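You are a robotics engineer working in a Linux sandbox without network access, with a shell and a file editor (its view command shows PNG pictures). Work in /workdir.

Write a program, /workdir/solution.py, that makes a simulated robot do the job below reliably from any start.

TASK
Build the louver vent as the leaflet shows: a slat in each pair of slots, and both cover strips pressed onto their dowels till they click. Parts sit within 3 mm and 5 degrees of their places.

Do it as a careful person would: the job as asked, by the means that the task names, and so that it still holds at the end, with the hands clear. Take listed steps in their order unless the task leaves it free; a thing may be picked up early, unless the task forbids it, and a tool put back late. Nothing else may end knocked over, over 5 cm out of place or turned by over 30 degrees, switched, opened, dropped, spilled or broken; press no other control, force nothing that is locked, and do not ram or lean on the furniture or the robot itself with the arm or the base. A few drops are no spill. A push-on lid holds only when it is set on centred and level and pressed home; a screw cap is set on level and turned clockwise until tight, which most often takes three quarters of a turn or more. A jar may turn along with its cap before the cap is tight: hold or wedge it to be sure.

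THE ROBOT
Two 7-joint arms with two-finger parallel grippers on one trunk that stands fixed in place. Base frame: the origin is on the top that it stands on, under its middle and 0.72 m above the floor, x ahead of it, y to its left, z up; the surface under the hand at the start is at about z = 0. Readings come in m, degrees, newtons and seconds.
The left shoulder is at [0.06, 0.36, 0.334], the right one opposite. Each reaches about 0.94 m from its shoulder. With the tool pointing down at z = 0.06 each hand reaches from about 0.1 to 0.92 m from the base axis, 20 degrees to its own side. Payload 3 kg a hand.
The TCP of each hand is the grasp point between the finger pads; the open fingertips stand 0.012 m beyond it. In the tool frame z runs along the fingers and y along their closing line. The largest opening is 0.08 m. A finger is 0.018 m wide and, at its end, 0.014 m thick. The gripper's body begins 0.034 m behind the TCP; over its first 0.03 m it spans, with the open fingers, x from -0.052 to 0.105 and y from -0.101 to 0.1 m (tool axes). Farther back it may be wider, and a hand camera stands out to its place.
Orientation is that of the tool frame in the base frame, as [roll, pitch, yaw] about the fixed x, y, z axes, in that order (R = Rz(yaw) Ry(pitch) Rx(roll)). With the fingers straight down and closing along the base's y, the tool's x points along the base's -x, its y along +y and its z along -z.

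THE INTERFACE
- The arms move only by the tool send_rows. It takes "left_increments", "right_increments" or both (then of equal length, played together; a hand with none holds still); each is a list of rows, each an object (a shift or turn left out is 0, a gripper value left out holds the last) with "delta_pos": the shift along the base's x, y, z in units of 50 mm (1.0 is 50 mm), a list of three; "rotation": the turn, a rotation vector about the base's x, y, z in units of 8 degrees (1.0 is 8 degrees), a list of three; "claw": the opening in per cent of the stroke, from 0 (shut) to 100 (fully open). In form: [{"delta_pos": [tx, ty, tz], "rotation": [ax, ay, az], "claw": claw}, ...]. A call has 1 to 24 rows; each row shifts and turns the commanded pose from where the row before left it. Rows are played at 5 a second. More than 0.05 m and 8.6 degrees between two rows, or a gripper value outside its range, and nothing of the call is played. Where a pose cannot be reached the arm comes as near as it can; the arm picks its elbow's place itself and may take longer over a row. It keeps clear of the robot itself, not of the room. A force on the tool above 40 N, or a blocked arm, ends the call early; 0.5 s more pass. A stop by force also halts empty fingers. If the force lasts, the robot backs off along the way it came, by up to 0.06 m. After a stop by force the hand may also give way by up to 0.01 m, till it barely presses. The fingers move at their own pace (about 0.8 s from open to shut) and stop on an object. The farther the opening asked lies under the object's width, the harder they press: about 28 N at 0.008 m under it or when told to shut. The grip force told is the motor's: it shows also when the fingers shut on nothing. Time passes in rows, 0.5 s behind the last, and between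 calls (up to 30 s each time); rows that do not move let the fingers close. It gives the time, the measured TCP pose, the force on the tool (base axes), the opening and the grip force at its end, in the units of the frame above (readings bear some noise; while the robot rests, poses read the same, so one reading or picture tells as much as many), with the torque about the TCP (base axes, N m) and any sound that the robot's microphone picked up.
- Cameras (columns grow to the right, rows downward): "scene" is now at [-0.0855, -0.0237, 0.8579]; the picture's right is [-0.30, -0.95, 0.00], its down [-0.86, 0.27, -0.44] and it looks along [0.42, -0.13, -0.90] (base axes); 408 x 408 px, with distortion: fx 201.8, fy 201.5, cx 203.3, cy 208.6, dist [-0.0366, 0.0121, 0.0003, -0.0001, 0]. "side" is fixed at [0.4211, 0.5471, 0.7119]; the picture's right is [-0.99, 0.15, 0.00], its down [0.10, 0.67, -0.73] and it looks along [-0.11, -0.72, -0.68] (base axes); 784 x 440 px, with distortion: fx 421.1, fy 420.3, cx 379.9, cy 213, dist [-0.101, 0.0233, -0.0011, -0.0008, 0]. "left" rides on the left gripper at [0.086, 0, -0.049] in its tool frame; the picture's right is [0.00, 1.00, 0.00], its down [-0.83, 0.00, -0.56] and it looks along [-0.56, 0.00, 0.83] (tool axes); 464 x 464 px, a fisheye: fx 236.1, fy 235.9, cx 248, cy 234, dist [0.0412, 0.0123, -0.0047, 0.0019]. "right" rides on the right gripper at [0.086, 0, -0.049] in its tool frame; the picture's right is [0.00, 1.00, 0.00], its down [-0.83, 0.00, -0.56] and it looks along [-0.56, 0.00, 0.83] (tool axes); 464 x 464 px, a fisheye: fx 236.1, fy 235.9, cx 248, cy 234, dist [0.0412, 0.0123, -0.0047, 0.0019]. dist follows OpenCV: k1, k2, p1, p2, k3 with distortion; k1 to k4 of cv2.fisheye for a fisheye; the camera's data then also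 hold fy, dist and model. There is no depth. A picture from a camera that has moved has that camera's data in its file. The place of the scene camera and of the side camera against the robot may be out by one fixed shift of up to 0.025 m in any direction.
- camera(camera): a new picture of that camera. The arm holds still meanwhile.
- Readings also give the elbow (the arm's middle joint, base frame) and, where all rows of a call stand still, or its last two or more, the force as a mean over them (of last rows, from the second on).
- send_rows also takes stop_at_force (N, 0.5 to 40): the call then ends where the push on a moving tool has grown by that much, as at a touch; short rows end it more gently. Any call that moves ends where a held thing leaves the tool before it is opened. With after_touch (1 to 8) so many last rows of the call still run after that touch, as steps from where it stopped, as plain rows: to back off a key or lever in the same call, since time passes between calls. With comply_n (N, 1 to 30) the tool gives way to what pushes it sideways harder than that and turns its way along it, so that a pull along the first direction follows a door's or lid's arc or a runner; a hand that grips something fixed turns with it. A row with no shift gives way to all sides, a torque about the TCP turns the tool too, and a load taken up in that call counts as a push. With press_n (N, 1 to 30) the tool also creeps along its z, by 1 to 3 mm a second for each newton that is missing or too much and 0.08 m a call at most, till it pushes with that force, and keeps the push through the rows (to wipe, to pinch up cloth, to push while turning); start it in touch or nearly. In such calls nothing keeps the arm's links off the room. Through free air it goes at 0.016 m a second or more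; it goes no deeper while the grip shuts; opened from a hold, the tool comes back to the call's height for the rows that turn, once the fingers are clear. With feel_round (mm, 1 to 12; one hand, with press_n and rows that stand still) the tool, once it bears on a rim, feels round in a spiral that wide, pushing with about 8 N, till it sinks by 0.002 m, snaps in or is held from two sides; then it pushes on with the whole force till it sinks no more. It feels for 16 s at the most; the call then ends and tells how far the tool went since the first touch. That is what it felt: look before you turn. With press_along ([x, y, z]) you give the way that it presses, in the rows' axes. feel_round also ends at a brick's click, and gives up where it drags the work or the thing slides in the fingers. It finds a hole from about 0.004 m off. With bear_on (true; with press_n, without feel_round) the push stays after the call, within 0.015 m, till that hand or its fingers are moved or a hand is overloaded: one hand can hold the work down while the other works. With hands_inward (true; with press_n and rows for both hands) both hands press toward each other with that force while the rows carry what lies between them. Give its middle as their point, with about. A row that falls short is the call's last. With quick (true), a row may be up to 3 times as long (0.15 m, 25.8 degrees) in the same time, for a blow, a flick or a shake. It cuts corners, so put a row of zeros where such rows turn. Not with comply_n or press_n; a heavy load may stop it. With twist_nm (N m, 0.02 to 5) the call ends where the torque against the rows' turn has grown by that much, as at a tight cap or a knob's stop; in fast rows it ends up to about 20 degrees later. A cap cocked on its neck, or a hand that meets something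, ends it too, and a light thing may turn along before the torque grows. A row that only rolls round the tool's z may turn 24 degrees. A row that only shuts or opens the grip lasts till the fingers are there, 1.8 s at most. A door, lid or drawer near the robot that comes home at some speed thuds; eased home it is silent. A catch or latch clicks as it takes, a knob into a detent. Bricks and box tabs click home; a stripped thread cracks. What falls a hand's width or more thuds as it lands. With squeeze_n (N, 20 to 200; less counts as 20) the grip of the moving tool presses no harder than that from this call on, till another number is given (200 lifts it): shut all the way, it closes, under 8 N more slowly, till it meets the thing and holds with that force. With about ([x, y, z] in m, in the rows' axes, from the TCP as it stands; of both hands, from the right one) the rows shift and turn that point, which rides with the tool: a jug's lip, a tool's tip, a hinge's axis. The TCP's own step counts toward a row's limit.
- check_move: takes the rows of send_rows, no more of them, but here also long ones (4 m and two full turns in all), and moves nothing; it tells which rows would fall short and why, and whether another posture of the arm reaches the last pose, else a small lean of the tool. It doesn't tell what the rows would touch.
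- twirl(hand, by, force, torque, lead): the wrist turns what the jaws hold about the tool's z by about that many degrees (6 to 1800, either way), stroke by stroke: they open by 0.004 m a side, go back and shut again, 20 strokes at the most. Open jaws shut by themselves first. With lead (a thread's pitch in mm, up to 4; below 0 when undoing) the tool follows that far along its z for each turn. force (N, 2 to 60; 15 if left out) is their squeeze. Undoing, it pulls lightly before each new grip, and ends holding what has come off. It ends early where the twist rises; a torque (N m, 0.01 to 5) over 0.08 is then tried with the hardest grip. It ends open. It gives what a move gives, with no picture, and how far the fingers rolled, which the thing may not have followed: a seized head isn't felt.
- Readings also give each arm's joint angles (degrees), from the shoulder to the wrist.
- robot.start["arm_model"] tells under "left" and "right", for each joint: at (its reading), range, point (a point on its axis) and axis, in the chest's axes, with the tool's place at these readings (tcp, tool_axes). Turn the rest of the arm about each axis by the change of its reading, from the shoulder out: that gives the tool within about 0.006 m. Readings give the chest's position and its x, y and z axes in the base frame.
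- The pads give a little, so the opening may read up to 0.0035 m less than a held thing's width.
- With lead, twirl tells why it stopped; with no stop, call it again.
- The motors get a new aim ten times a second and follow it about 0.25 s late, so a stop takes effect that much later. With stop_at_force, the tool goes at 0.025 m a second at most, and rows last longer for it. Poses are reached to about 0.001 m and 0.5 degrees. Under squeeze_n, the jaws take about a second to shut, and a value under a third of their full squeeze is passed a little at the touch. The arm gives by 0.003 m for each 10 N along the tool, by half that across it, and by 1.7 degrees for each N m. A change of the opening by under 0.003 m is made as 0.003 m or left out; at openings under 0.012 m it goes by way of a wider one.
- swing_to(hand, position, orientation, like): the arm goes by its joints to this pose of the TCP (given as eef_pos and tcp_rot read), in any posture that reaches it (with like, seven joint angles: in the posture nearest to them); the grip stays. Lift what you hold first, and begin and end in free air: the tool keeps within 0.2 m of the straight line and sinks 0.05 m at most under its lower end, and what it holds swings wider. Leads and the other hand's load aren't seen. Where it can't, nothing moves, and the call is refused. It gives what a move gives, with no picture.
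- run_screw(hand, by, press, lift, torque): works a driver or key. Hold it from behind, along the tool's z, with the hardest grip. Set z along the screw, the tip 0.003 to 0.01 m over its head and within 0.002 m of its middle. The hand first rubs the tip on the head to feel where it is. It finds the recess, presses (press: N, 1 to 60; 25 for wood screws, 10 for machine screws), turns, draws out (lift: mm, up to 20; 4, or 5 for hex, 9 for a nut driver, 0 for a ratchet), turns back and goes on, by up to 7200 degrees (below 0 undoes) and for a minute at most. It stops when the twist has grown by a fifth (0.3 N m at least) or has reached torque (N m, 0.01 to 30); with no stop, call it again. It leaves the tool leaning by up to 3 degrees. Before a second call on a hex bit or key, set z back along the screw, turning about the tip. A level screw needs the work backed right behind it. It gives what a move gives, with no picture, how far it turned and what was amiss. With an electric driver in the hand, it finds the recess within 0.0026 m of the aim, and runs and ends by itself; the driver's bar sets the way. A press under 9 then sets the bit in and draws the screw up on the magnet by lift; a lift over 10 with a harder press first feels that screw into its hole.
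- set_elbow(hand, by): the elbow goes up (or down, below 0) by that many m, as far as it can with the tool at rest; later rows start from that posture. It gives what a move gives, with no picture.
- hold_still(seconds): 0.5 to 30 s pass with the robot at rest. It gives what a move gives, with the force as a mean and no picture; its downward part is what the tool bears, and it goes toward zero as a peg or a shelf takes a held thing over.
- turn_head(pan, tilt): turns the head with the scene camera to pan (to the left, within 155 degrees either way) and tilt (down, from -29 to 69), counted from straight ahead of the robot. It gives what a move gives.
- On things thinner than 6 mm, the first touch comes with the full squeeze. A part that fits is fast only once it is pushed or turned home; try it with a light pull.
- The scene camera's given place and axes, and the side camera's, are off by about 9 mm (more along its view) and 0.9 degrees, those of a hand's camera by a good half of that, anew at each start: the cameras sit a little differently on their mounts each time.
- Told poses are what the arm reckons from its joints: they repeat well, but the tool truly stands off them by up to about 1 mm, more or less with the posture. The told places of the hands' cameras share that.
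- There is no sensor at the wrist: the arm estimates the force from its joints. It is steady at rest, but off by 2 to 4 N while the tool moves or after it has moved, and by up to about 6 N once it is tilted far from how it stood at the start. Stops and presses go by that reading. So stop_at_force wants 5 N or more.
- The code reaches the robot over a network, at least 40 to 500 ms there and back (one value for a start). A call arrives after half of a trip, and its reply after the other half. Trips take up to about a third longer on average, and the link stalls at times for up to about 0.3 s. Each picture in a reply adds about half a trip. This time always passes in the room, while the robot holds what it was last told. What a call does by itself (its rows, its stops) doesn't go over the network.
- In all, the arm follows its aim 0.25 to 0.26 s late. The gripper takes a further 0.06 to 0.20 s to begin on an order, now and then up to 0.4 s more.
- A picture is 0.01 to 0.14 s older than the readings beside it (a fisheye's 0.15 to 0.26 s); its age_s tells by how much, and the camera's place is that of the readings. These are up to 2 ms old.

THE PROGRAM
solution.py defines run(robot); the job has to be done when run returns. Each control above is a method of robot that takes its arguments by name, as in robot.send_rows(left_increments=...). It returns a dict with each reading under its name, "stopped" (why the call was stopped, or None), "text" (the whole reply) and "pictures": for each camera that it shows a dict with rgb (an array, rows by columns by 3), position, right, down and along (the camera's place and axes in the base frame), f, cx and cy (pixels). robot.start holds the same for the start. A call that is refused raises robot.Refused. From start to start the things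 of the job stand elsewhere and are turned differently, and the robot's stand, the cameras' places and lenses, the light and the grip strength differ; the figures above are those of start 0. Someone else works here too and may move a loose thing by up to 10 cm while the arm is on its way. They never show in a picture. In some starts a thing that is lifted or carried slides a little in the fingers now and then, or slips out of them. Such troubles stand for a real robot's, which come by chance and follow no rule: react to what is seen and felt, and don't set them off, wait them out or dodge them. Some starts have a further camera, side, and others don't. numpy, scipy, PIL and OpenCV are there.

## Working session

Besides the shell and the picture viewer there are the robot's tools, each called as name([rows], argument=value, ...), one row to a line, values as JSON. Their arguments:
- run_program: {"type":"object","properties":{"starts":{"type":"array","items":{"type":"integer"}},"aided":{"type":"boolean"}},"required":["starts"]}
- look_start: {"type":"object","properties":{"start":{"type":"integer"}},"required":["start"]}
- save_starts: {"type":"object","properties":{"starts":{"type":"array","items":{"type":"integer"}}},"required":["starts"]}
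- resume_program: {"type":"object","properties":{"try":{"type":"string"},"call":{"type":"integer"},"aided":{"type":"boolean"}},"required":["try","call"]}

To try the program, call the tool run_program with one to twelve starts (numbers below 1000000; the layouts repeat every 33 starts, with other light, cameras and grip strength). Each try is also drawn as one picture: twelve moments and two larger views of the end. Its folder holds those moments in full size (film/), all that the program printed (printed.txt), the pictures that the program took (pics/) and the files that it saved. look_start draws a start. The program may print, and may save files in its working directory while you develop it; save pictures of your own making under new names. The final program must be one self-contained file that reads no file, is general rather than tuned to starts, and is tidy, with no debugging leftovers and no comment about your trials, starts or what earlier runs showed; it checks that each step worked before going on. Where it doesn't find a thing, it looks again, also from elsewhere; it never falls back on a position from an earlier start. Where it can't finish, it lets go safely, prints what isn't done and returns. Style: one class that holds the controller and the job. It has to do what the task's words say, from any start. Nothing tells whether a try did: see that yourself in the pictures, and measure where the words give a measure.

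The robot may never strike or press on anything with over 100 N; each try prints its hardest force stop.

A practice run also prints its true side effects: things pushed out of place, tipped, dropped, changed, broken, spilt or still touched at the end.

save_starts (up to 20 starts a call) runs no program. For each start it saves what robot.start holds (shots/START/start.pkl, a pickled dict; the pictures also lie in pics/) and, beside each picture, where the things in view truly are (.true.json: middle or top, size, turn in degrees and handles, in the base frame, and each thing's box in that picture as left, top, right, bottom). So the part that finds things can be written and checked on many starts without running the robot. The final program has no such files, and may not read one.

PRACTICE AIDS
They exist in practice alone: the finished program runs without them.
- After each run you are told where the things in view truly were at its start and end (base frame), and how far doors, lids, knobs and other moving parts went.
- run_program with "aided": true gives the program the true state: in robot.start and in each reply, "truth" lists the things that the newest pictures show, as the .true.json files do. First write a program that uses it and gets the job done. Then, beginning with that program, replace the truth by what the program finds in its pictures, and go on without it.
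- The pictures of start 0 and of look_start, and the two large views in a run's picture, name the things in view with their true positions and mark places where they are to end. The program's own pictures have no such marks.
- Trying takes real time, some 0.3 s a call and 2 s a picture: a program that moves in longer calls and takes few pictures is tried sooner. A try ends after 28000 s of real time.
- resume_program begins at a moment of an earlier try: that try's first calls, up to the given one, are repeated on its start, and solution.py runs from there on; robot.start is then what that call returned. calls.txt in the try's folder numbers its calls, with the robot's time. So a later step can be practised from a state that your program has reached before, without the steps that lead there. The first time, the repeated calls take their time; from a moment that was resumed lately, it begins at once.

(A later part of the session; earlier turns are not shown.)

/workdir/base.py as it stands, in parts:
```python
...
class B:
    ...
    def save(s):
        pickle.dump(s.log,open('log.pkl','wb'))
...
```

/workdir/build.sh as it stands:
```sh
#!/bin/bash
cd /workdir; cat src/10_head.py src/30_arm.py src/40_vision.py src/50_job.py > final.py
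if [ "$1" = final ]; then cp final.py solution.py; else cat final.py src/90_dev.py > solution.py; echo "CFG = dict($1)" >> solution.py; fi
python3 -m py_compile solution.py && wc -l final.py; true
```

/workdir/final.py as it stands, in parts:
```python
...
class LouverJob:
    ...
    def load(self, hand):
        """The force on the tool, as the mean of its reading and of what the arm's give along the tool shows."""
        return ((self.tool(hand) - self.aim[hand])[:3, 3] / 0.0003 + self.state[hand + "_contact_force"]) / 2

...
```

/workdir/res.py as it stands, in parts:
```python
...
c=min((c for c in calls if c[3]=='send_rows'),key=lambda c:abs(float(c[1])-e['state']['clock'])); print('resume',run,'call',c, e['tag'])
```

```bash
cd /workdir && mkdir -p src_bak13 && cp src/*.py src_bak13/ && cp final.py final_056.py && ./build.sh 'limit=2400' && cat src/10_head.py && cat src/30_arm.py
```

```text
1483 final.py
"""Build the louver vent: nine slats into their slots, then two cover strips onto their dowels.

Poses are 4 x 4 matrices in the base frame, lengths are in m and angles in degrees.
The frame's x runs along its rails, toward the end that the slats lean to; its origin is on the bench.
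A loose part's origin is the middle of its upper side, with x along it and z down, like the tool's.
"""
import functools
import itertools
import math
from types import SimpleNamespace

import cv2
import numpy as np
from scipy.spatial.transform import Rotation

HANDS = ("left", "right")

# The frame: half sizes outside and inside, its slots and its dowels.
FRAME_TOP, FRAME_OUT, FRAME_IN = 0.036, (0.177, 0.105), (0.142, 0.070)
SLOTS, SLOT_PITCH, FIRST_MOUTH, MOUTH, SLOT_BACK = 9, 0.028, 0.1275, 0.009, 0.078
DOWEL, DOWEL_X, DOWEL_Y, HOLE = (0.006, 0.006, 0.011), 0.130, 0.083, 0.0068
HOME_X, HOME_Z = 0.112, 0.020
# The parts (a slat on its edge, a slat lying flat, a cover strip): length, width along the closing line, height.
SLAT, FLAT, STRIP = (0.155, 0.006, 0.0385), (0.155, 0.0385, 0.006), (0.320, 0.026, 0.012)
CHAMFER, SLAT_TOP = 0.0015, 0.0505
# The leaflet, which stands like a tent: the depth and the width of its foot, and the height of its sheets.
LEAFLET = (0.193, 0.42, 0.28)
# A spot on a part that the shut fingertips bear on, to drag it.
SPOT = (0.0, 0.0, 0.0)
# The hand: how far its fingertips stand beyond the TCP, the box of its body, and the outer end of its camera.
FINGERTIP, BODY, CAMERA_END = 0.012, ((-0.032, 0.032), (-0.101, 0.101), (-0.10, -0.034)), (0.105, 0, -0.049)
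# The TCP's height when it carries a part, when the arm swings, when it surveys the bench and when it waits.
CARRY, SWING, SURVEY, PARK = 0.105, 0.125, 0.50, 0.66
# The middle of what the arms can reach, round which the bench is searched.
MIDDLE = (0.35, 0.0)


def shift(x=0.0, y=0.0, z=0.0):
    pose = np.eye(4)
    pose[:3, 3] = x, y, z
    return pose


def turn(axis, degrees):
    pose = np.eye(4)
    pose[:3, :3] = Rotation.from_euler(axis, degrees, degrees=True).as_matrix()
    return pose


def nudge(step):
    """The pose for a shift (m) followed by a rotation vector (rad), or a stack of such poses."""
    pose = np.tile(np.eye(4), (*step.shape[:-1], 1, 1))
    pose[..., :3, 3], pose[..., :3, :3] = step[..., :3], Rotation.from_rotvec(step[..., 3:]).as_matrix()
    return pose


def rigid(columns, position):
    """The pose at a position whose axes are nearest to these columns."""
    u, _, vt = np.linalg.svd(np.stack(columns, axis=1))
    pose = shift(*position)
    pose[:3, :3] = u @ vt
    return pose


def carry(pose, points):
    return np.asarray(points, float) @ pose[:3, :3].T + pose[:3, 3]


def between(a, b):
    """The shift and the rotation vector (degrees) from pose a to pose b, in the base's axes."""
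    return b[:3, 3] - a[:3, 3], Rotation.from_matrix(b[:3, :3] @ a[:3, :3].T).as_rotvec(degrees=True)


def stepped(pose, move, rotation):
    """A pose after a shift and a turn (degrees) along the base's axes."""
    result = shift(*(pose[:3, 3] + move))
    result[:3, :3] = Rotation.from_rotvec(rotation, degrees=True).as_matrix() @ pose[:3, :3]
    return result


def apart(a, b):
    return tuple(float(np.linalg.norm(v)) for v in between(a, b))


def raised(pose, dz):
    return shift(z=dz) @ pose


def at_height(pose, z):
    return raised(pose, z - pose[2, 3])


def level(pose, z):
    """The pose with the same place and heading at a height, with its z straight up."""
    return shift(*pose[:2, 3], z) @ turn("z", heading(pose[:, 0]))


def block(pose, size):
    """Points that fill a box whose origin is the middle of its upper side."""
    spans = (-size[0] / 2, size[0] / 2), (-size[1] / 2, size[1] / 2), (0, size[2])
    grid = np.meshgrid(*(np.linspace(low, high, 2 + int((high - low) / 0.007)) for low, high in spans))
    return carry(pose, np.stack(grid, axis=-1).reshape(-1, 3))


def heading(v):
    return math.degrees(math.atan2(v[1], v[0]))


def best_of(fits):
    return max(fits, key=lambda fit: fit.met)


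inv = np.linalg.inv
# Two ways to turn z down: with x reversed, and with x kept.
DOWN, OVER = turn("y", 180), turn("x", 180)
BODY_POINTS = np.array(list(itertools.product(*(np.linspace(*span, count) for span, count in zip(BODY, (3, 11, 3))))))
# Blends of (brown, light) in which the edges of a strip, the frame, a held slat and a slat in its stand show best.
LIGHT, PALE, BROWN, WOOD = (0, 1), (-1, 1), (1, 0), (1, 0.5)
# Ways to hold a part, as (cost, its pose in the tool's frame).
# Pitched and off-centre ones serve near a shoulder, and where only one end of a part stands out.
GRIPS = {
    SLAT: [(cost, turn("y", -pitch) @ shift(x, 0, -0.003))
           for cost, x, pitch in ((0, 0, 0), (0.25, 0.01, 6), (0.5, 0.015, 12), (0.7, 0.02, 18), (1.2, 0.025, 24),
                                  (0.9, 0, -10), (4, -0.03, -8), (5, -0.05, -16), (6, 0.05, 16))],
    FLAT: [(cost + abs(pitch) / 25 + abs(roll) / 20,
            turn("y", -pitch) @ shift(side * x, 0, 0.007 - 0.00032 * abs(roll))
            @ turn("x", roll) @ shift(z=-FLAT[2] / 2))
           for cost, x in ((0, 0.05), (0.2, 0.058), (0.4, 0.066), (0, 0.012), (0, 0.032))
           for side, pitch, roll in itertools.product((-1, 1), (0, 15, -15), (0, 10, -10, 18, -18))],
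    STRIP: [(abs(x - 0.05) * 15 + abs(pitch) / 25, turn("y", -pitch) @ shift(-x, 0, 0.0015 + 0.00016 * abs(pitch)))
            for x in (0.035, 0.05, 0.07, 0.085, 0.1) for pitch in (0, 10, 20, -10) if x > 0.04 or pitch > 0],
    SPOT: [(cost, turn("y", -pitch) @ shift(z=FINGERTIP) @ turn("z", yaw))
           for cost, pitch in ((0, 15), (0.3, 0)) for yaw in (0, 90)],
}
# How wide the fingers open for a part, and from how far the hand looks at it before it grips.
OPENING, HOVER = {SLAT: 0.026, FLAT: 0.047, STRIP: 0.034, SPOT: 0.0}, {SLAT: 0.04, FLAT: 0.06, STRIP: 0.06}


class LouverJob:
    """Drives both arms and their cameras through the job."""

    def __init__(self, robot):
        self.robot = robot
        self.state = robot.start
        self.aim = {hand: self.tool(hand) for hand in HANDS}
        self.arm = {hand: self.read_arm(hand) for hand in HANDS}
        self.mount = {hand: self.read_mount(hand) for hand in HANDS}
        self.parked, self.heard, self.bench_colour = {}, "", {}
        self.frame, self.frames, self.bench, self.leaflet = None, {}, None, None
        self.slats, self.strips, self.grooves, self.empty, self.covers = [], [], [], list(range(SLOTS)), []
        self.lost, self.put_off, self.barred, self.searched, self.tried = None, [], [], [], []
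        self.chance = np.random.default_rng(0)

    # ---------------------------------------------------------------- the arms' reach

    def read_arm(self, hand):
        model, chest = self.state["arm_model"][hand], np.array(self.state["chest position"])
        axes, points = np.array(model["axis"]), np.array(model["point"]) + chest
        return SimpleNamespace(
            at=np.array(model["at"]), limits=np.array(model["range"]), points=points, shoulder=points[0],
            axes=axes / np.linalg.norm(axes, axis=1, keepdims=True),
            tool=rigid(np.array(model["tool_axes"]), model["tcp"] + chest))

    def read_mount(self, hand):
        picture = self.state["pictures"][hand]
        camera = rigid([picture["right"], picture["down"], picture["along"]], picture["position"])
        return inv(self.tool(hand)) @ camera

    def forward(self, hand, joints):
        """The tool's pose and its Jacobian at these joint angles."""
        arm, pose, points, axes = self.arm[hand], np.eye(4), [], []
        turns = Rotation.from_rotvec(arm.axes * (joints - arm.at)[:, None], degrees=True).as_matrix()
        for point, axis, rotation in zip(arm.points, arm.axes, turns):
            points.append(carry(pose, point))
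            axes.append(pose[:3, :3] @ axis)
            step = shift(*(point - rotation @ point))
            step[:3, :3] = rotation
            pose = pose @ step
        pose, axes = pose @ arm.tool, np.array(axes)
        return pose, np.vstack([np.cross(axes, pose[:3, 3] - points).T, 0.3 * axes.T])

    def posture(self, hand, pose):
        """The joint angles that reach a pose with the elbow upright, or None."""
        arm = self.arm[hand]
        joints = np.array([0.0, 10.0, 0.0, 125.0, 0.0, 45.0, 0.0])
        joints[0] = arm.axes[0, 2] * heading(pose[:3, 3] - arm.shoulder)
        start = self.forward(hand, joints)[0]
        joints[6] = -arm.axes[0, 2] * (heading(pose[:3, 0]) - heading(start[:3, 0]))
        middle = arm.limits[6].mean()
        joints[6] = (joints[6] - middle + 180) % 360 - 180 + middle
        for _ in range(25):
            reached, jacobian = self.forward(hand, joints)
            move, rotation = between(reached, pose)
            error = np.r_[move, 0.3 * np.radians(rotation)]
            if np.linalg.norm(error) < 0.001:
                return joints
            jacobian[:, 2] = 0
            step = np.degrees(jacobian.T @ np.linalg.solve(jacobian @ jacobian.T + 1e-4 * np.eye(6), error))
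            joints = joints + step / max(1.0, np.abs(step).max() / 20)
        return None

    def strain(self, hand, *poses):
        """0 for poses in easy reach, about 1 at the edge of it, infinite beyond it or against the robot."""
        worst, limits, wanted = 0.0, self.arm[hand].limits, np.array([30, 20, 30, 14, 40, 30, 35])
        for pose in poses:
            body = carry(pose, [*BODY_POINTS, CAMERA_END])
            if (np.hypot(body[:, 0], body[:, 1]) < np.where(body[:, 2] < 0.09, 0.056, 0.03)).any():
                return math.inf
            if any((np.linalg.norm((body - arm.shoulder)[:, :2], axis=1) < 0.106).any() for arm in self.arm.values()):
                return math.inf
            joints = self.posture(hand, pose)
            if joints is None:
                return math.inf
            near_limit = np.max(1 - np.minimum(joints - limits[:, 0], limits[:, 1] - joints) / wanted) / 0.85
            stretched, wrist_straight = (55 - joints[3]) / 30, (20 - joints[5]) / 26
            forearm = np.linspace(self.arm[hand].shoulder, carry(pose, (0, 0, -0.21)), 20)
            round_trunk = min(0.9, (0.13 - np.hypot(forearm[:, 0], forearm[:, 1]).min()) / 0.07)
            near_other = (0.25 - np.linalg.norm((forearm[-1] - self.arm[self.other(hand)].shoulder)[:2])) / 0.06
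            worst = max(worst, near_limit, stretched, wrist_straight, round_trunk, near_other)
        return worst if worst < 1 else math.inf

    # ---------------------------------------------------------------- moving

    def tool(self, hand):
        return shift(*self.state[hand + "_eef_pos"]) @ turn("xyz", self.state[hand + "_tcp_rot"])

    def opening(self, hand):
        return self.state[hand + "_opening"]

    def load(self, hand):
        """The force on the tool, as the mean of its reading and of what the arm's give along the tool shows."""
        return ((self.tool(hand) - self.aim[hand])[:3, 3] / 0.0003 + self.state[hand + "_contact_force"]) / 2

    @staticmethod
    def rows(start, poses, step, angle):
        rows = []
        for pose in poses:
            move, rotation = between(start, pose)
            count = max(1, math.ceil(max(np.linalg.norm(move) / step, np.linalg.norm(rotation) / angle)))
            rows += [{"delta_pos": (move / count / 0.05).tolist(), "rotation": (rotation / count / 8).tolist()}
                     for _ in range(count)]
            start = pose
        return rows

    def note(self, reply):
        self.state = reply
        self.heard += str(reply.get("heard") or "")

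    def send(self, hand, rows, **options):
        try:
            self.note(self.robot.send_rows(**{hand + "_increments": rows}, **options))
        except self.robot.Refused as reason:
            self.state = {**self.state, "stopped": str(reason)}

    def arrived(self, hand, aim):
        distance, rotation = apart(self.tool(hand), aim)
        there = not self.state["stopped"] and distance < 0.008 and rotation < 3
        self.aim[hand] = aim if there and "out of reach" not in self.state["text"] else self.tool(hand)
        self.parked.pop(hand, None)
        return there

    def move(self, hand, *poses, step=0.03, angle=7.5, **options):
        """Goes through the poses in straight lines; tells whether the last one was reached."""
        rows = self.rows(self.aim[hand], poses, step, angle)
        for first in range(0, len(rows), 24):
            batch, aim = rows[first:first + 24], self.aim[hand]
            for row in batch:
                aim = stepped(aim, np.multiply(row["delta_pos"], 0.05), np.multiply(row["rotation"], 8))
            self.send(hand, batch, **options)
            if not self.arrived(hand, aim):
                return False
        return True

    def swing(self, hand, pose):
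        """Goes to a pose by the joints, with the elbow upright."""
        joints = self.posture(hand, pose)
        if joints is None:
            return False
        orientation = Rotation.from_matrix(pose[:3, :3]).as_euler("xyz", degrees=True)
        try:
            self.note(self.robot.swing_to(
                hand=hand, position=pose[:3, 3].tolist(), orientation=orientation.tolist(), like=joints.tolist()))
        except self.robot.Refused:
            return False
        return self.arrived(hand, pose)

    def settle(self, hand, pose, tolerance=0.0004):
        """Goes to a pose in free air and trims it until the arm reads it; each try comes in along the tool."""
        aim = pose
        for _ in range(4):
            self.move(hand, aim @ shift(z=-0.004), aim, aim, step=0.015)
            move, rotation = between(self.tool(hand), pose)
            blocked = np.linalg.norm(move) > 0.003
            if blocked or np.linalg.norm((move @ pose[:3, :3])[:2]) < tolerance and np.linalg.norm(rotation) < 0.2:
                break
            aim = stepped(aim, 0.7 * move, 0.7 * rotation)

    def grip(self, hand, opening):
        self.send(hand, [{"claw": opening / 0.0008}])

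    @staticmethod
    def other(hand):
        return HANDS[1 - HANDS.index(hand)]

    def gate(self, hand, pose, height=SWING):
        """The pose above this one from which the hand moves clear of the parts, the robot and the leaflet."""
        pose = at_height(pose, max(pose[2, 3], height))
        if self.frame is None or pose[2, 3] > 0.3:
            return pose
        beyond = (pose[:3, 3] - self.frame[:3, 3]) @ self.away()
        back = max(beyond, 0) if np.hypot(*pose[:2, 3]) > 0.25 else np.hypot(*pose[:2, 3]) - 0.25
        gate = shift(*-back * self.away()) @ pose
        out = (gate[:3, 3] - self.arm[self.other(hand)].shoulder) * (1, 1, 0)
        gate = shift(*out * max(0.26 / np.linalg.norm(out) - 1, 0)) @ gate
        gates = (stepped(gate, 0, (0, 0, yaw)) for yaw in (0, 20, -20))
        return next((gate for gate in gates if self.strain(hand, gate) < math.inf), pose)

    def away(self):
        """The direction across the frame that leads away from the robot."""
        return self.frame[:3, 1] * np.sign(self.frame[:3, 1] @ self.frame[:3, 3])

    def withdraw(self, hand, height=SWING):
        here, gate = self.aim[hand], self.gate(hand, self.aim[hand], height)
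        return apart(here, gate)[0] < 0.002 or self.move(hand, at_height(here, gate[2, 3]), gate)

    def travel(self, hand, goal):
        """Swings across the bench to a goal, with the other arm out of the way."""
        self.park(self.other(hand))
        self.withdraw(hand)
        gate = self.gate(hand, goal)
        halfway = stepped(self.aim[hand], *np.divide(between(self.aim[hand], gate), 2))
        if not (self.swing(hand, gate) or self.swing(hand, halfway) and self.swing(hand, gate)):
            return False
        return apart(gate, goal)[0] < 0.001 or self.move(hand, at_height(goal, gate[2, 3]), goal)

    def sweep(self, hand, grip, goal):
        """Takes a held part straight to a goal, turning it about its middle the way that the wrist can follow."""
        start, joints = self.aim[hand] @ grip, self.posture(hand, goal @ inv(grip))
        if joints is None:
            return False
        change, yaw = joints - self.state[hand + "_joint angles"], heading(goal[:, 0]) - heading(start[:, 0])
        yaw += 360 * round((self.arm[hand].axes[0, 2] * (change[0] - change[6]) - yaw) / 360)
        move, tilt = between(start, stepped(goal, 0, (0, 0, -yaw)))
        shares = np.linspace(0, 1, 2 + int(abs(yaw) / 21))[1:]
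        path = [stepped(stepped(start, share * move, share * tilt), 0, (0, 0, share * yaw)) for share in shares]
        return self.move(hand, *(pose @ inv(grip) for pose in path))

    def bring(self, plan, *places):
        """Carries the held part low over the places and down to the last one; tells whether it got there."""
        hand, tool = plan.hand, inv(plan.grip)
        self.park(self.other(hand))
        if not self.withdraw(hand, CARRY):
            return False
        if all(self.sweep(hand, plan.grip, raised(place, max(CARRY - (place @ tool)[2, 3], 0))) for place in places):
            return apart(self.aim[hand], places[-1] @ tool)[0] < 0.001 or self.move(hand, places[-1] @ tool)
        return plan.size != STRIP and self.opening(hand) > 0.003 and self.travel(hand, places[-1] @ tool)

    def bear(self, hand, rows, force, **options):
        """Pushes down with a force through the rows."""
        self.send(hand, rows, press_n=force, press_along=[0, 0, -1], **options)
        self.aim[hand] = self.tool(hand)

    def lift_off(self, hand):
        """Takes the push away and lifts the hand clear."""
        for _ in range(2):
            self.move(hand, raised(self.aim[hand], 0.03), step=0.035)
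            self.aim[hand] = self.tool(hand)
            if not self.state["stopped"]:
                break

    def park(self, hand, height=PARK):
        """Raises a hand in front of its shoulder, out of the other's way."""
        if self.parked.get(hand) != height:
            x, y, _ = self.arm[hand].shoulder
            pose = shift(x + 0.28, y, height) @ DOWN @ turn("y", 20)
            self.withdraw(hand)
            if self.swing(hand, pose) or self.move(hand, raised(self.aim[hand], 0.15)) and self.swing(hand, pose):
                self.parked[hand] = height
```

```bash
cd /workdir && cat src/40_vision.py && cat dev.py
```

```text
    # ---------------------------------------------------------------- pictures

    def look(self, hand):
        """A new picture from a hand, once that has stood still for longer than a picture is old."""
        self.send(hand, [{}])
        picture = self.robot.camera(camera=hand)["pictures"][hand]
        return self.develop(hand, picture, self.tool(hand), self.opening(hand))

    def develop(self, hand, picture, tool, opening):
        """Maps of how red (like the bench), brown (like a slat) and light a picture is, and of where it is clear."""
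        view = SimpleNamespace(hand=hand, tool=tool, lens=picture, rgb=picture["rgb"].astype(np.float32))
        rows, columns = np.indices(view.rgb.shape[:2])
        across, down = (columns - picture["cx"]) / picture["f"], (rows - picture["cy"]) / picture["fy"]
        view.clear = ((np.hypot(across, down) < 1.07) & (down < 0.70 - 0.23 * across ** 2)).astype(np.uint8)
        for side in (-1, 1):
            for near, far, top, bottom in ((0.0, 0.016, -0.007, 0.012), (0.008, 0.029, -0.040, -0.006)):
                finger = (-0.01, 0.01), side * (opening / 2 + np.array([near, far])), (top, bottom)
                self.hide(view, carry(tool, list(itertools.product(*finger))))
        r, g, b = np.log(cv2.GaussianBlur(view.rgb, (0, 0), 0.7) + 6).transpose(2, 0, 1)
        red, brown = r - 2 * g + b, g - b
        if hand not in self.bench_colour:
            bench = (view.clear > 0) & (red > np.percentile(red[view.clear > 0], 75))
            self.bench_colour[hand] = np.median(red[bench]), np.median(brown[bench])
        bench_red, bench_brown = self.bench_colour[hand]
        view.red, view.brown, view.light = 1 + (red - bench_red) / 0.45, (brown - bench_brown) / 0.35, g
        view.tone = np.dstack([0.5 * view.red, 0.7 * view.brown, view.light])
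        return view

    def hide(self, view, corners):
        outline = cv2.convexHull(np.round(self.project(view, corners)).astype(np.int32))
        cv2.fillConvexPoly(view.clear, outline, 0)
        cv2.polylines(view.clear, [outline], True, 0, 5)

    def camera(self, view):
        return view.tool @ self.mount[view.hand]

    def project(self, view, points, camera=None):
        local = carry(inv(self.camera(view) if camera is None else camera), points)
        radius = np.hypot(local[..., 0], local[..., 1]) + 1e-12
        angle, lens = np.arctan2(radius, local[..., 2]), view.lens
        bent = angle * np.polyval([*lens["dist"][::-1], 1], np.minimum(angle, 1.4) ** 2)
        return local[..., :2] * (bent / radius)[..., None] * (lens["f"], lens["fy"]) + (lens["cx"], lens["cy"])

    @staticmethod
    def sample(image, pixels):
        pixels = pixels.astype(np.float32)
        return cv2.remap(image, pixels[..., 0], pixels[..., 1], cv2.INTER_LINEAR)

    def visible(self, view, pixels):
        return self.sample(view.clear, pixels[None])[0] > 0

    # ---------------------------------------------------------------- finding things by their colours

    def overhead(self, views, centre, size, cell):
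        """The views' maps laid out on a level square round a centre; the nearest camera counts most."""
        steps = (np.arange(size) - (size - 1) / 2) * cell
        points = centre + np.stack([*np.meshgrid(steps, steps), np.zeros((size, size))], axis=-1)
        total, weights = 0, 1e-9
        for view in views:
            pixels = self.project(view, points)
            distance = np.linalg.norm(points - self.camera(view)[:3, 3], axis=-1, keepdims=True)
            weight = self.sample(view.clear, pixels)[..., None] * distance ** -12
            yellow = (cv2.blur(view.brown, (3, 3)) > 1.25) & (view.light > np.median(view.light))
            brown = np.clip(view.brown, 0, 1) * (1 - cv2.dilate(yellow.astype(np.uint8), np.ones((7, 7))))
            maps = [np.clip(view.red, 0, 1), brown, view.light, np.ones_like(view.red)]
            total, weights = total + weight * self.sample(np.dstack(maps), pixels), weights + weight
        return (total / weights).astype(np.float32)

    def search(self, views, centre, reach, cell, angles, score, least, size):
        """Slides and turns a pattern over the overhead maps; gives its best places, apart by a size, best first."""
        inner, margin = 2 * round(reach / cell) + 1, round((size[0] / 2 + 0.04) / cell)
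        count = inner + 2 * margin
        maps, middle, found = self.overhead(views, centre, count, cell), (count - 1) / 2, []
        for angle in angles:
            turned = cv2.warpAffine(maps, cv2.getRotationMatrix2D((middle, middle), angle, 1), (count, count))

            @functools.cache
            def means(length, width):
                sums = cv2.split(cv2.blur(turned, tuple(2 * int(side / cell / 2) + 1 for side in (length, width))))
                return [total / (sums[3] + 1e-3) for total in sums[:3]] + [sums[3]]

            def patch(length, width, along=0.0, across=0.0):
                row, column = margin + round(across / cell), margin + round(along / cell)
                window = np.s_[row:row + inner, column:column + inner]
                red, brown, light, seen = (mean[window] for mean in means(length, width))
                return SimpleNamespace(red=red, brown=brown, light=light, seen=seen)

            scores = score(patch)
            for row, column in np.argwhere((scores > least) & (scores == cv2.dilate(scores, np.ones((7, 7))))) + margin:
                if math.hypot(row - middle, column - middle) * cell < reach:
                    place = shift(*centre) @ turn("z", angle) @ shift((column - middle) * cell, (row - middle) * cell)
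                    found.append((float(scores[row - margin, column - margin]), place))
        kept = []
        for _, place in sorted(found, key=lambda item: -item[0]):
            if not any((np.abs(carry(inv(other), place[:3, 3])[:2]) < size).all() for other in kept):
                kept.append(place)
        return kept

    @staticmethod
    def frame_score(patch):
        sides = [patch(0.32, 0.028, across=s * 0.098) for s in (-1, 1)]
        sides += [patch(0.028, 0.18, along=s * 0.168) for s in (-1, 1)]
        worst = np.max([side.red + 1 - side.seen for side in sides], axis=0)
        return patch(0.26, 0.12).red - worst - np.mean([side.red for side in sides], axis=0)

    @staticmethod
    def leaflet_score(patch):
        third, end = LEAFLET[1] / 3, LEAFLET[1] / 2
        foot = [patch(third, 0.02, along, 0.012).light - patch(third, 0.008, along, -0.008).light
                for along in (-third, 0, third)]
        ends = [patch(0.02, 0.02, s * (end - 0.015), 0.012).light - patch(0.02, 0.02, s * (end + 0.018), 0.012).light
                for s in (-1, 1)]
        return np.mean(np.minimum(foot, 1), axis=0) + np.mean(np.minimum(ends, 1), axis=0)

    @staticmethod
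    def stand_score(patch):
        parts = [patch(0.07, 0.045, along, across) for along in (-0.035, 0.035) for across in (-0.022, 0.022)]
        return np.min([np.minimum(part.brown, 1 - part.red) * part.seen for part in parts], axis=0)

    @staticmethod
    def strip_score(patch):
        def step(inner, outer):
            return np.clip(inner.light - outer.light, -0.6, 0.6) * np.minimum(inner.seen, outer.seen)

        thirds = []
        for along in (-0.105, 0.0, 0.105):
            top = patch(0.105, 0.021, along)
            sides = [step(top, patch(0.105, 0.004, along, s * 0.019)) for s in (-1, 1)]
            thirds.append((np.min(sides, axis=0) + np.mean(sides, axis=0)) / 2 - 0.5 * top.brown - top.red)
        ends = [step(patch(0.012, 0.018, s * 0.152), patch(0.012, 0.018, s * 0.169)) for s in (-1, 1)]
        return (np.min(thirds, axis=0) + np.mean(thirds, axis=0)) / 2 + 0.3 * np.sum(ends, axis=0)

    @staticmethod
    def holes_score(patch):
        def darkness(along):
            hole, round_it = patch(0.004, 0.004, along), ((0.008, 0), (-0.008, 0), (0, 0.008), (0, -0.008))
            rim = np.min([patch(0.004, 0.004, along + x, y).light for x, y in round_it], axis=0)
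            return (rim - hole.light) * hole.seen

        holes = darkness(-DOWEL_X), darkness(DOWEL_X)
        return np.sum(holes, axis=0) * (np.min(holes, axis=0) > 0.1)

    @staticmethod
    def slat_score(patch):
        def wood(p):
            return np.exp(p.light) * p.brown

        top = wood(patch(0.15, 0.004)) + 5
        ridge = [1 - wood(patch(0.15, 0.002, across=s * 0.006)) / top for s in (-1, 1)]
        tips = [(wood(patch(0.008, 0.004, s * 0.072)) - wood(patch(0.008, 0.004, s * 0.084))) / top for s in (-1, 1)]
        brown = np.min([patch(0.05, 0.004, along).brown for along in (-0.05, 0.0, 0.05)], axis=0)
        shape = np.min(ridge, axis=0) + np.mean(ridge, axis=0) + np.clip(tips, -1, 1).mean(axis=0)
        return np.minimum(brown, 0.8) * shape

    @staticmethod
    def lying_score(size, patch):
        def step(inner, outer):
            change = np.abs(inner.light - outer.light) + np.abs(inner.brown - outer.brown)
            return np.minimum(change + outer.red - inner.red, 0.6)

        x, y = size[0] / 2, size[1] / 2
        steps = [step(*(patch(0.6 * x, 0.004, along * x, s * (y + gap)) for gap in (-0.006, 0.005)))
                 for along in (-0.65, 0, 0.65) for s in (-1, 1)]
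        steps += [step(*(patch(0.004, y, s * (x + gap)) for gap in (-0.01, 0.008))) for s in (-1, 1)]
        middle = patch(1.8 * x, y)
        off_colour = np.maximum(0.6 - middle.brown if size == FLAT else middle.brown - 0.3, 0)
        return (np.mean(steps, axis=0) - middle.red - off_colour) * middle.seen

    # ---------------------------------------------------------------- measuring things by their edges

    @staticmethod
    def edge(start, end, count, inward):
        """Points of a straight edge, each with the edge's direction and the side on which the part lies."""
        start, along = np.array(start, float), np.subtract(end, start)
        return [(start + along * (i + 0.5) / count, along / np.linalg.norm(along), inward) for i in range(count)]

    def frame_edges(self):
        (x_out, y_out), (x_in, y_in), z, edges = FRAME_OUT, FRAME_IN, FRAME_TOP, []
        for s in (-1, 1):
            edges += self.edge((s * x_out, -y_out, z), (s * x_out, y_out, z), 30, (-s, 0, 0))
            edges += self.edge((-x_out, s * y_out, z), (x_out, s * y_out, z), 50, (0, -s, 0))
            edges += self.edge((s * x_in, -y_in, z), (s * x_in, y_in, z), 25, (s, 0, 0))
            for slot in range(SLOTS):
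                high = FIRST_MOUTH - slot * SLOT_PITCH + MOUTH / 2
                low = high - MOUTH
                edges += self.edge((low - 0.002, s * y_in, z), (high - SLOT_PITCH + 0.002, s * y_in, z), 4, (0, s, 0))
                edges += self.edge((low + 0.0015, s * SLOT_BACK, z), (low + 0.005, s * SLOT_BACK, z), 2, (0, s, 0))
                for x, side in ((low, -1), (high, 1)):
                    edges += self.edge((x, s * (y_in + 0.002), z), (x, s * (SLOT_BACK - 0.002), z), 2, (side, 0, 0))
        return np.array(edges)

    def strip_edges(self):
        x, y, edges = STRIP[0] / 2, STRIP[1] / 2, []
        for s in (-1, 1):
            edges += self.edge((-x, s * y, 0), (x, s * y, 0), 60, (0, -s, 0))
        for angle in np.linspace(0, 2 * np.pi, 24, endpoint=False):
            out = np.array([math.cos(angle), math.sin(angle), 0])
            edges.append((HOLE / 2 * out + (DOWEL_X, 0, 0), (-out[1], out[0], 0), out))
        return np.array(edges)

    def outline(self, view, pose, size, counts=(12, 50)):
        """The outline of a chamfered part, as a view shows it at this pose."""
        eye, edges = carry(inv(pose), self.camera(view)[:3, 3]), []
        for (axis, count), s in itertools.product(enumerate(counts), (-1, 1)):
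            half, out, along = size[axis] / 2, s * np.eye(3)[axis], np.eye(3)[1 - axis] * (size[1 - axis] / 2 - CHAMFER)
            corners = (half - CHAMFER, 0), (half, CHAMFER), (half, size[2] - CHAMFER), (half - CHAMFER, size[2])
            reach, depth = max(corners, key=lambda corner: math.atan2(corner[0] - eye @ out, corner[1] - eye[2]))
            middle = reach * out + (0, 0, depth)
            edges += self.edge(middle - along, middle + along, count, -out)
        return np.array(edges)

    def near_outline(self, view, pose, size):
        """The outline of a part without the end that lies away from the camera."""
        edges = self.outline(view, pose, size)
        return edges[edges[:, 2, 0] <= 0]

    def contrast(self, view, poses, edges, reach):
        """How much the colour changes within reach (pixels) across each edge point, for each of many poses."""
        points, along = (edges[:, k] @ poses[:, :3, :3].transpose(0, 2, 1) for k in (0, 1))
        points = points + poses[:, None, :3, 3]
        at = self.project(view, points)
        normals = (self.project(view, points + 1e-4 * along) - at)[..., ::-1] * (1, -1)
        normals *= reach / (np.linalg.norm(normals, axis=2, keepdims=True) + 1e-12)
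        change = self.sample(view.tone, at + normals) - self.sample(view.tone, at - normals)
        return np.linalg.norm(change, axis=2) * self.sample(view.clear, at)

    def trace(self, view, image, pixels, normals, spans):
        """How far along its normal from each pixel the image steps up most, and whether it does so clearly."""
        steps = np.arange(-2 * math.ceil(spans.max()) - 7, 2 * math.ceil(spans.max()) + 8) / 2
        line, sideways = pixels[:, None] + steps[:, None] * normals[:, None], (normals[:, ::-1] * (1, -1))[:, None]

        def rise(picture):
            profile = sum(self.sample(picture, line + k * sideways) for k in (-1, 0, 1)) / 3
            return profile[:, 4:] - profile[:, :-4]

        kind, colour, steps = rise(image), np.linalg.norm(rise(view.rgb), axis=2), steps[2:-2]
        clear = self.sample(view.clear, line)[:, 2:-2]
        best = np.argmax(kind * clear * np.exp(-(steps / spans[:, None]) ** 4), axis=1)
        colour = colour * (np.abs(steps - steps[best][:, None]) < 2.1)
        weight = np.maximum(colour - 0.6 * colour.max(axis=1, keepdims=True), 0) + 1e-9
        return (weight * steps).sum(axis=1) / weight.sum(axis=1), kind[np.arange(len(best)), best] > 0.06

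    def fit(self, views, edges, channel, pose, doubt, mount_doubt=(0, 0)):
        """Moves a pose, by about its doubt (3 shifts, 3 turns), till the edges lie on steps of a channel in the views.

        Gives the pose, the change of the camera's mount and the share of the edges in sight that were met:
        of those along the model or of those across it, whichever is less.
        """
        scale = np.r_[doubt[:3], np.radians(doubt[3:]), [mount_doubt[0]] * 3, [math.radians(mount_doubt[1])] * 3]
        change, met = np.zeros(12), 0.0

        def pixels(view, points, values):
            moved, remounted = nudge((values * scale).reshape(2, 6))
            return self.project(view, carry(pose @ moved, points), self.camera(view) @ remounted)

        for trust in (1.0, 0.7, 0.45, 0.3, 0.15, 0.07, 0.0, 0.0):
            found = []
            for view in views:
                points, along, inward = edges[self.visible(view, pixels(view, edges[:, 0], change))].transpose(1, 0, 2)
                if not len(points):
                    continue
                at = pixels(view, points, change)
                tangents, inner = (pixels(view, points + 1e-4 * way, change) - at for way in (along, inward))
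                normals = tangents[:, ::-1] * (1, -1)
                normals *= np.sign((inner * normals).sum(axis=1, keepdims=True))
                normals /= np.linalg.norm(normals, axis=1, keepdims=True) + 1e-12
                slopes = np.stack([((pixels(view, points, change + 0.01 * unit) - at) * normals).sum(axis=1) * 100
                                   for unit in np.eye(12)], axis=1)
                spans = np.minimum(2.5 + 2.5 * trust * np.linalg.norm(slopes, axis=1), 70)
                misses, good = self.trace(view, channel[0] * view.brown + channel[1] * view.light, at, normals, spans)
                found.append(np.column_stack([slopes, misses, spans, good, np.abs(inward[:, 0]) > 0.5]))
            if not found:
                break
            table = np.concatenate(found)
            slopes, (misses, spans, good, across), step = table[:, :12], table[:, 12:].T, np.zeros(12)
            for _ in range(8):
                weights = 0.1 * good / ((spans / 8) ** 2 + (misses - slopes @ step) ** 2)
                step = np.linalg.solve(slopes.T * weights @ slopes + np.eye(12), slopes.T * weights @ misses - change)
            hits = good * (np.abs(misses - slopes @ step) < 0.9)
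            change, met = change + step, min(hits @ group / max(group.sum(), 6) for group in (across, 1 - across))
        return SimpleNamespace(pose=pose @ nudge((change * scale)[:6]), met=met, mount=nudge((change * scale)[6:]))

    def likeness(self, views, poses, size, reach):
        """How well each of many like poses of a lying part suits the views: steps all round it, plain wood within."""
        face = np.array(list(itertools.product(np.linspace(-0.47, 0.47, 9), (-0.38, 0, 0.38), [0]))) * size
        points, scores = face @ poses[:, :3, :3].transpose(0, 2, 1) + poses[:, None, :3, 3], []
        for view in views:
            edges, pixels = self.outline(view, poses[0], size, (4, 12)), self.project(view, points)
            seen = self.visible(view, self.project(view, carry(poses[0], edges[:, 0]))).reshape(-1, 4).all(axis=1)
            if seen.sum() < 5:
                continue
            steps = np.minimum(self.contrast(view, poses, edges, reach), 0.6)
            steps = steps.reshape(len(poses), -1, 4).mean(axis=2)[:, seen]
            tones = self.sample(view.tone, pixels[:, self.visible(view, pixels[0])])
            uneven = np.linalg.norm((tones - np.median(tones, axis=1, keepdims=True)) * (1, 1, 0.5), axis=2)
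            red, brown = tones[..., 0] / 0.5, tones[..., 1] / 0.7
            off_colour = np.maximum(red - 0.3, 0) + np.maximum(0.5 - brown if size == FLAT else brown - 0.35, 0)
            scores.append(steps.mean(axis=1) + 0.5 * steps.min(axis=1) - (uneven + off_colour).mean(axis=1))
        sunk = np.minimum(points[..., 2].min(axis=1) - size[2] / 2, 0)
        return sum(scores) / max(len(scores), 2) + 50 * sunk

    def climb(self, views, size, pose):
        """The likest pose of a lying part near a rough one, as (likeness, pose), by ever finer random trials."""
        poses, doubt = pose[None], (0.006, 0.004, 0.01, 0.3, 0.015 / size[0], 0.005 / size[0])
        for spread in np.geomspace(1, 0.04, 12):
            steps = self.chance.normal(size=(250, 6)) * spread * doubt
            trials = np.concatenate([poses, poses[self.chance.integers(len(poses), size=len(steps))] @ nudge(steps)])
            scores = self.likeness(views, trials, size, 1.2 + 4 * spread)
            poses = trials[np.argsort(-scores)[:12]]
        return float(scores.max()), poses[0]
import importlib.util,sys,glob,time,os
from show import *
np.set_printoptions(suppress=True,linewidth=200,precision=2)
src=''.join(open(f'/workdir/src/{n}.py').read() for n in ('10_head','30_arm','40_vision','50_job'))
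exec(compile(src,'sol','exec'))
def job(L):
    while L[0].get('parent'): L=load(L[0]['parent'])
    j=LouverJob(SimpleNamespace(start=L[0]['start']))
    j.mount={h:j.read_mount(h) for h in HANDS}; j.arm={h:j.read_arm(h) for h in HANDS}
    j.views=[j.develop(e['hand'],e['pic'],e['tool'],e['opening']) for e in L[:2]]
    return j
def V(j,e): return j.develop(e['hand'],e['pic'],e['tool'],e['opening'])
RUNS=['010_start0']+[f'012_start{s}' for s in (28,7,16,1,3,4,5)]
def truth(e,name): return [t for t in e['truth'] if t['name']==name]
def g8(x,lo=0,hi=1): return np.clip((x-lo)/(hi-lo)*255,0,255).astype(np.uint8)
light=lambda v:v.light
brown=lambda v:v.brown
def six(T): return np.r_[T[:3,3]*1e3,Rotation.from_matrix(T[:3,:3]).as_rotvec(degrees=True)]
def calib(j,L,verbose=False,n=4):
    f=j.search(j.views,(0.35,0,0.025),0.5,0.005,range(0,180,4),j.frame_score,0.1,(0.3,0.2))[0][1]
    E=j.frame_edges(); j.frames={}
    t=[t for t in L[0]['start']['truth'] if t['name']=='louver frame'][0]; j.true=shift(*t['centre'][:2])@turn('z',t['yaw'])
    for h in HANDS:
        vs=[V(j,e) for e in L if e['tag']=='cal' and e['hand']==h][:n]
        c=at_height(j.search(vs[:1],f[:3,3],0.04,0.002,heading(f[:,0])+np.arange(-5,6),j.frame_score,0.1,(0.3,0.2))[0][1],0)
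        r=[j.fit(vs[:1],E,light,c@turn('z',a)@shift(z=z),(.004,.004,.005,.7,.7,1.0)) for a in (0,180) for z in (-.009,0,.009)]
        b=max(r,key=lambda x:x.met)
        flat=shift(*b.pose[:2,3])@turn('z',heading(b.pose[:,0]))
        m0=j.mount[h]; j.mount[h]=inv(vs[0].tool)@shift(z=-b.pose[2,3])@j.camera(vs[0])
        r2=j.fit(vs,E,light,flat,(.003,.003,.0001,.03,.03,.3),(.003,.5))
        j.mount[h]=j.mount[h]@r2.mount; m=inv(m0)@j.mount[h]
        r3=j.fit(vs,E,light,r2.pose,(.001,.001,.0001,.02,.02,.1),(.001,.2))
        j.mount[h]=j.mount[h]@r3.mount; j.frames[h]=r3.pose
        if verbose: print(' ',h[0],np.round([x.met for x in r+[r2,r3]],2),six(inv(j.true)@r3.pose),six(m@r3.mount),np.abs(six(r3.mount)).max().round(2))
def draw(j,v,items,scale=2,box=None):
    im=cv2.resize((v.rgb*(0.6+0.4*v.clear[...,None])).astype(np.uint8),None,fx=scale,fy=scale,interpolation=cv2.INTER_CUBIC)
    for (E,p),c in zip(items,[(0,255,0),(0,255,255),(255,0,255)]):
        for u,w in (j.project(v,carry(p,E[:,0]))+0.5)*scale-0.5:
            if 0<=u<im.shape[1] and 0<=w<im.shape[0]: cv2.circle(im,(int(round(u)),int(round(w))),1,c,-1)
    return im if box is None else np.ascontiguousarray(im[box[1]*scale:box[3]*scale,box[0]*scale:box[2]*scale])
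def job2(L):
    j=job(L)
    for e in L:
        if e['frame'] is not None: j.frames[e['hand']]=j.frame=e['frame']; j.mount[e['hand']]=e['mount']
    j.outline_bench(j.views); return j
def near(p,T):
    if not T: return 999
    return min(np.linalg.norm(np.array(t['centre'][:2])-p[:2,3]) for t in T)*1e3
def held_truth(e,name):
    T=[t for t in e['truth'] if t['name']==name]
    return min(T,key=lambda t:np.linalg.norm(np.array(t['centre'])-e['tool'][:3,3])) if T else None
def restore(j,e):
    for k,v in e['world'].items(): setattr(j,k,list(v))
def desc(p,size=None):
    size=size or FLAT
    c=carry(p,(0,0,size[2]/2))*1e3
    return f"[{c[0]:.1f},{c[1]:.1f},{c[2]:.1f}] yaw{(heading(p[:,0])+90)%180-90:.1f} pitch{math.degrees(math.asin(np.clip(p[2,0],-1,1))):.1f} roll{math.degrees(math.asin(np.clip(p[2,1],-1,1))):.1f}"
def tdesc(e,p,name):
    T=[t for t in e['truth'] if t['name']==name]
    t=min(T,key=lambda t:np.linalg.norm(np.array(t['centre'])-p)); return f"{np.round(np.array(t['centre'])*1e3).astype(int).tolist()} yaw{t['yaw']} tilt{t['tilt']} z{np.round(np.array(t['foot_top_z'])*1e3).astype(int).tolist()}"
```

run_program(starts=[184])

```text
start 184: the program ran to its end; ended at 623 s after 382 calls; force stops 0; side effects: none; picture: runs/057_start184/film.png
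truly, at the start (base frame, m): louver slat middle [0.509, 0.357, 0.031], turned -52.0 degrees; louver slat middle [0.534, 0.325, 0.031], turned -52.0 degrees; louver slat middle [0.558, 0.293, 0.031], turned -52.0 degrees; louver slat middle [0.583, 0.261, 0.031], turned -52.0 degrees; louver slat middle [0.437, -0.292, 0.031], turned -112.0 degrees; louver slat middle [0.422, -0.329, 0.031], turned -112.0 degrees; louver slat middle [0.407, -0.366, 0.031], turned -112.0 degrees; louver slat middle [0.392, -0.403, 0.031], turned -112.0 degrees; louver slat middle [0.378, -0.44, 0.031], turned -112.0 degrees; cover strip middle [0.148, 0.057, 0.006], turned 94.0 degrees; cover strip middle [0.276, 0.035, 0.006], turned 85.0 degrees; slat stand middle [0.407, -0.366, 0.012], turned -22.0 degrees; leaflet middle [0.701, -0.045, 0.133], turned -86.0 degrees; slat stand middle [0.546, 0.309, 0.012], turned 38.0 degrees; louver frame middle [0.445, -0.03, 0.023], turned -90.0 degrees; folding rule middle [0.73, -0.5, 0.017], turned -80.0 degrees
truly, at the end (base frame, m): louver slat middle [0.445, -0.001, 0.02], turned -90.0 degrees; louver slat middle [0.445, -0.029, 0.02], turned -90.0 degrees; louver slat middle [0.445, -0.057, 0.02], turned -90.0 degrees; louver slat middle [0.445, 0.027, 0.02], turned -90.0 degrees; louver slat middle [0.445, -0.141, 0.02], turned -90.0 degrees; louver slat middle [0.445, -0.113, 0.02], turned -90.0 degrees; louver slat middle [0.445, -0.085, 0.02], turned -90.0 degrees; louver slat middle [0.445, 0.055, 0.02], turned -90.0 degrees; louver slat middle [0.445, 0.083, 0.02], turned -90.0 degrees; cover strip middle [0.362, -0.029, 0.042], turned 90.0 degrees; cover strip middle [0.528, -0.029, 0.042], turned 90.0 degrees
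empty [] covers 2 forced 0
```

```bash
cd /workdir && ls runs/056_start184/pics | head -8 && cat "runs/056_start184/pics/$(ls runs/056_start184/pics | grep json | sed -n 30p)" && cat res.py && python3 - <<'E'
import json,glob,numpy as np,re
calls=[l.split() for l in open('runs/056_start184/calls.txt')]
cam=[(c[0],c[1]) for c in calls if c[3]=='camera']
fs=sorted(glob.glob('runs/056_start184/pics/*.json'))
fs=[f for f in fs if 'true' not in f]
print(len(cam),len(fs))
print([f.split('/')[-1] for f in fs[:8]])
E
```

```text
000_left.json
000_left.png
000_right.json
000_right.png
000_scene.json
000_scene.png
000_side.json
000_side.png
{"position": [0.3508, -0.5179, 0.2345], "right": [0.0003, 1.0, 0.0009], "down": [0.9698, -0.0005, 0.2439], "along": [0.2439, 0.0009, -0.9698], "f": 236.1, "cx": 248.0, "cy": 234.0, "fy": 235.9, "dist": [0.0412, 0.0123, -0.0047, 0.0019], "model": "fisheye", "age_s": 0.166}# res.py RUN k 'cfg': dev solution that goes on from look k of a run; prints the call to resume at
from dev import *
import base64,subprocess,re
run,k=sys.argv[1],int(sys.argv[2]); L=load(run); j=job2(L); e=L[k]
snap=dict(e['world']); snap.update(lost=e['lost'],frame=j.frame,frames=j.frames,mount=j.mount,bench=j.bench,leaflet=j.leaflet,bench_colour=j.bench_colour,arm={h:vars(a) for h,a in j.arm.items()},state=e['state'])
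subprocess.run(['./build.sh',sys.argv[3]+f",parent='{run}'"])
open('solution.py','a').write(f"SNAP = {base64.b64encode(pickle.dumps(snap))!r}\n")
calls=[l.split() for l in open(f'runs/{run}/calls.txt') if re.match(r'\d+ ',l)]
c=min((c for c in calls if c[3]=='send_rows'),key=lambda c:abs(float(c[1])-e['state']['clock'])); print('resume',run,'call',c, e['tag'])
190 194
['000_left.json', '000_right.json', '000_scene.json', '000_side.json', '005_left.json', '007_right.json', '012_left.json', '015_left.json']
```

```bash
cd /workdir && python3 - <<'E'
import json,glob,numpy as np,re
calls={int(l.split()[0]):l.split() for l in open('runs/056_start184/calls.txt')}
fs=sorted(glob.glob('runs/056_start184/pics/*.json'),key=lambda f:int(f.split('/')[-1].split('_')[0]))[4:]
cam=[(k,c[1]) for k,c in calls.items() if c[3]=='camera']
out=[]
for f,(k,t) in zip(fs,cam):
    d=json.load(open(f)); out.append(f"{f.split('/')[-1][:-5]} c{k} {t}s {np.round(np.array(d['position'])*1e3).astype(int).tolist()}".replace(', ',','))
for i in range(24,130,3): print(' | '.join(out[i:i+3]))
E
```

```text
192_left c159 255.0s [600,378,136] | 205_left c171 274.5s [531,-85,128] | 217_left c182 292.0s [529,-59,167]
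223_left c187 299.9s [578,409,137] | 236_left c199 319.0s [530,-58,128] | 248_left c210 336.2s [530,-27,168]
253_left c215 346.3s [533,228,154] | 267_left c228 366.2s [441,262,295] | 273_left c233 372.7s [440,372,236]
277_left c237 377.7s [350,262,236] | 281_left c241 384.1s [440,152,235] | 287_left c246 398.3s [276,360,575]
289_right c248 400.0s [276,-360,575] | 295_left c254 408.6s [452,312,295] | 303_right c261 420.1s [389,-405,295]
309_right c267 428.4s [326,-379,144] | 325_right c282 451.5s [375,-33,136] | 337_right c293 468.0s [374,-2,175]
343_right c299 477.7s [312,-413,144] | 359_right c314 501.0s [374,-4,136] | 371_right c325 518.1s [373,27,175]
376_left c330 526.5s [276,360,576] | 378_right c332 528.1s [276,-361,575] | 384_left c338 536.8s [434,314,295]
391_right c344 547.5s [375,-390,294] | 395_left c348 554.2s [296,90,496] | 400_right c353 562.6s [378,-344,294]
407_left c359 573.5s [444,311,295] | 412_right c364 582.1s [296,-90,495] | 417_right c369 588.6s [392,-390,295]
424_left c376 599.8s [431,309,296] | 430_left c381 607.5s [276,360,576] | 432_right c383 609.2s [276,-361,575]
438_right c389 618.4s [441,-145,295] | 443_right c394 625.2s [441,-36,235] | 447_right c398 631.5s [351,-146,235]
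452_right c402 636.6s [441,-256,235] | 457_left c407 652.6s [276,360,576] | 459_right c409 654.3s [276,-361,575]
465_left c415 662.9s [443,317,296] | 473_right c422 674.2s [397,-385,294] | 478_left c427 682.4s [295,90,495]
484_right c433 691.4s [383,-345,294] | 491_left c440 703.0s [436,301,296] | 497_right c445 711.2s [296,-91,495]
501_right c449 716.3s [381,-372,294] | 507_left c455 726.4s [442,307,295] | 512_left c460 734.7s [276,360,576]
514_right c462 736.3s [276,-360,575] | 521_left c468 745.8s [440,-30,295] | 526_left c473 752.6s [440,80,235]
530_left c477 758.9s [350,-30,236] | 534_left c481 764.2s [440,-140,236] | 539_left c486 781.8s [276,360,575]
542_right c488 783.5s [276,-360,575] | 548_left c494 792.0s [432,301,296] | 554_right c500 802.2s [376,-385,295]
558_left c504 808.9s [296,90,496] | 563_right c509 816.5s [381,-356,294] | 570_left c515 826.4s [436,295,295]
575_right c520 834.5s [296,-90,495] | 580_right c525 841.0s [413,-326,295] | 587_left c532 852.6s [448,306,296]
592_left c537 860.4s [276,360,575] | 594_right c539 862.0s [276,-360,575] | 601_left c545 870.9s [441,160,296]
606_left c550 877.5s [441,270,236] | 610_left c554 883.1s [351,160,236] | 614_left c558 888.8s [441,50,236]
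619_left c563 903.9s [275,360,575] | 621_right c565 905.6s [276,-360,575] | 628_left c571 914.4s [446,325,295]
635_right c578 925.9s [388,-395,295] | 640_left c583 933.9s [295,90,495] | 646_right c589 942.8s [400,-345,295]
653_left c596 954.2s [438,313,295] | 658_right c601 962.4s [296,-91,495] | 664_right c606 968.7s [399,-388,294]
671_left c613 980.5s [443,307,295] | 676_left c618 988.4s [275,360,576] | 678_right c620 990.2s [277,-360,575]
684_right c626 999.1s [441,-538,295] | 689_right c631 1007.3s [441,-428,235] | 693_right c635 1012.2s [350,-538,234]
698_right c639 1018.5s [441,-648,234] | 715_right c656 1053.7s [442,-541,295] | 720_right c661 1061.1s [442,-431,235]
724_right c665 1066.0s [351,-541,234] | 749_right c689 1110.6s [440,-517,295] | 754_right c694 1117.3s [440,-407,235]
758_right c698 1122.2s [350,-517,235] | 763_right c702 1127.3s [440,-626,235] | 783_right c722 1166.4s [441,-505,294]
788_right c727 1173.1s [441,-395,235] | 792_right c731 1177.9s [350,-505,235] | 796_right c735 1182.8s [441,-615,235]
817_right c755 1221.5s [440,-498,295] | 822_right c760 1228.3s [440,-388,235] | 826_right c764 1234.6s [351,-498,235]
830_right c768 1240.9s [440,-608,235] | 848_right c785 1275.5s [441,-491,294] | 853_right c790 1282.4s [441,-381,234]
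857_right c794 1287.5s [352,-491,234] | 861_right c798 1292.7s [441,-601,234] | 879_right c815 1328.7s [440,-482,295]
884_right c820 1335.4s [440,-372,235] | 888_right c824 1340.9s [351,-482,235] | 892_right c828 1346.1s [441,-592,234]
```

```bash
cd /workdir && sed -n 213,232p runs/056_start184/calls.txt | tr '\n' ';' && python3 - <<'E'
from PIL import Image
ims=[Image.open(f'/workdir/runs/056_start184/pics/{n}.png') for n in ('253_left','267_left','273_left','277_left','281_left','376_left')]
W=Image.new('RGB',(464*3,464*2))
for i,m in enumerate(ims): W.paste(m,(464*(i%3),464*(i//3)))
W.save('/workdir/v/a184.png')
E
```

```text
213 344.7 s send_rows;214 345.8 s send_rows;215 346.3 s camera;216 347.6 s send_rows;217 349.3 s send_rows;218 350.8 s send_rows;219 352.6 s send_rows;220 354.1 s send_rows;221 356.0 s send_rows;222 357.6 s send_rows;223 359.4 s send_rows;224 361.2 s send_rows;225 363.0 s swing_to;226 364.8 s send_rows;227 365.9 s send_rows;228 366.2 s camera;229 368.1 s send_rows;230 369.6 s swing_to;231 371.3 s send_rows;232 372.4 s send_rows;
```

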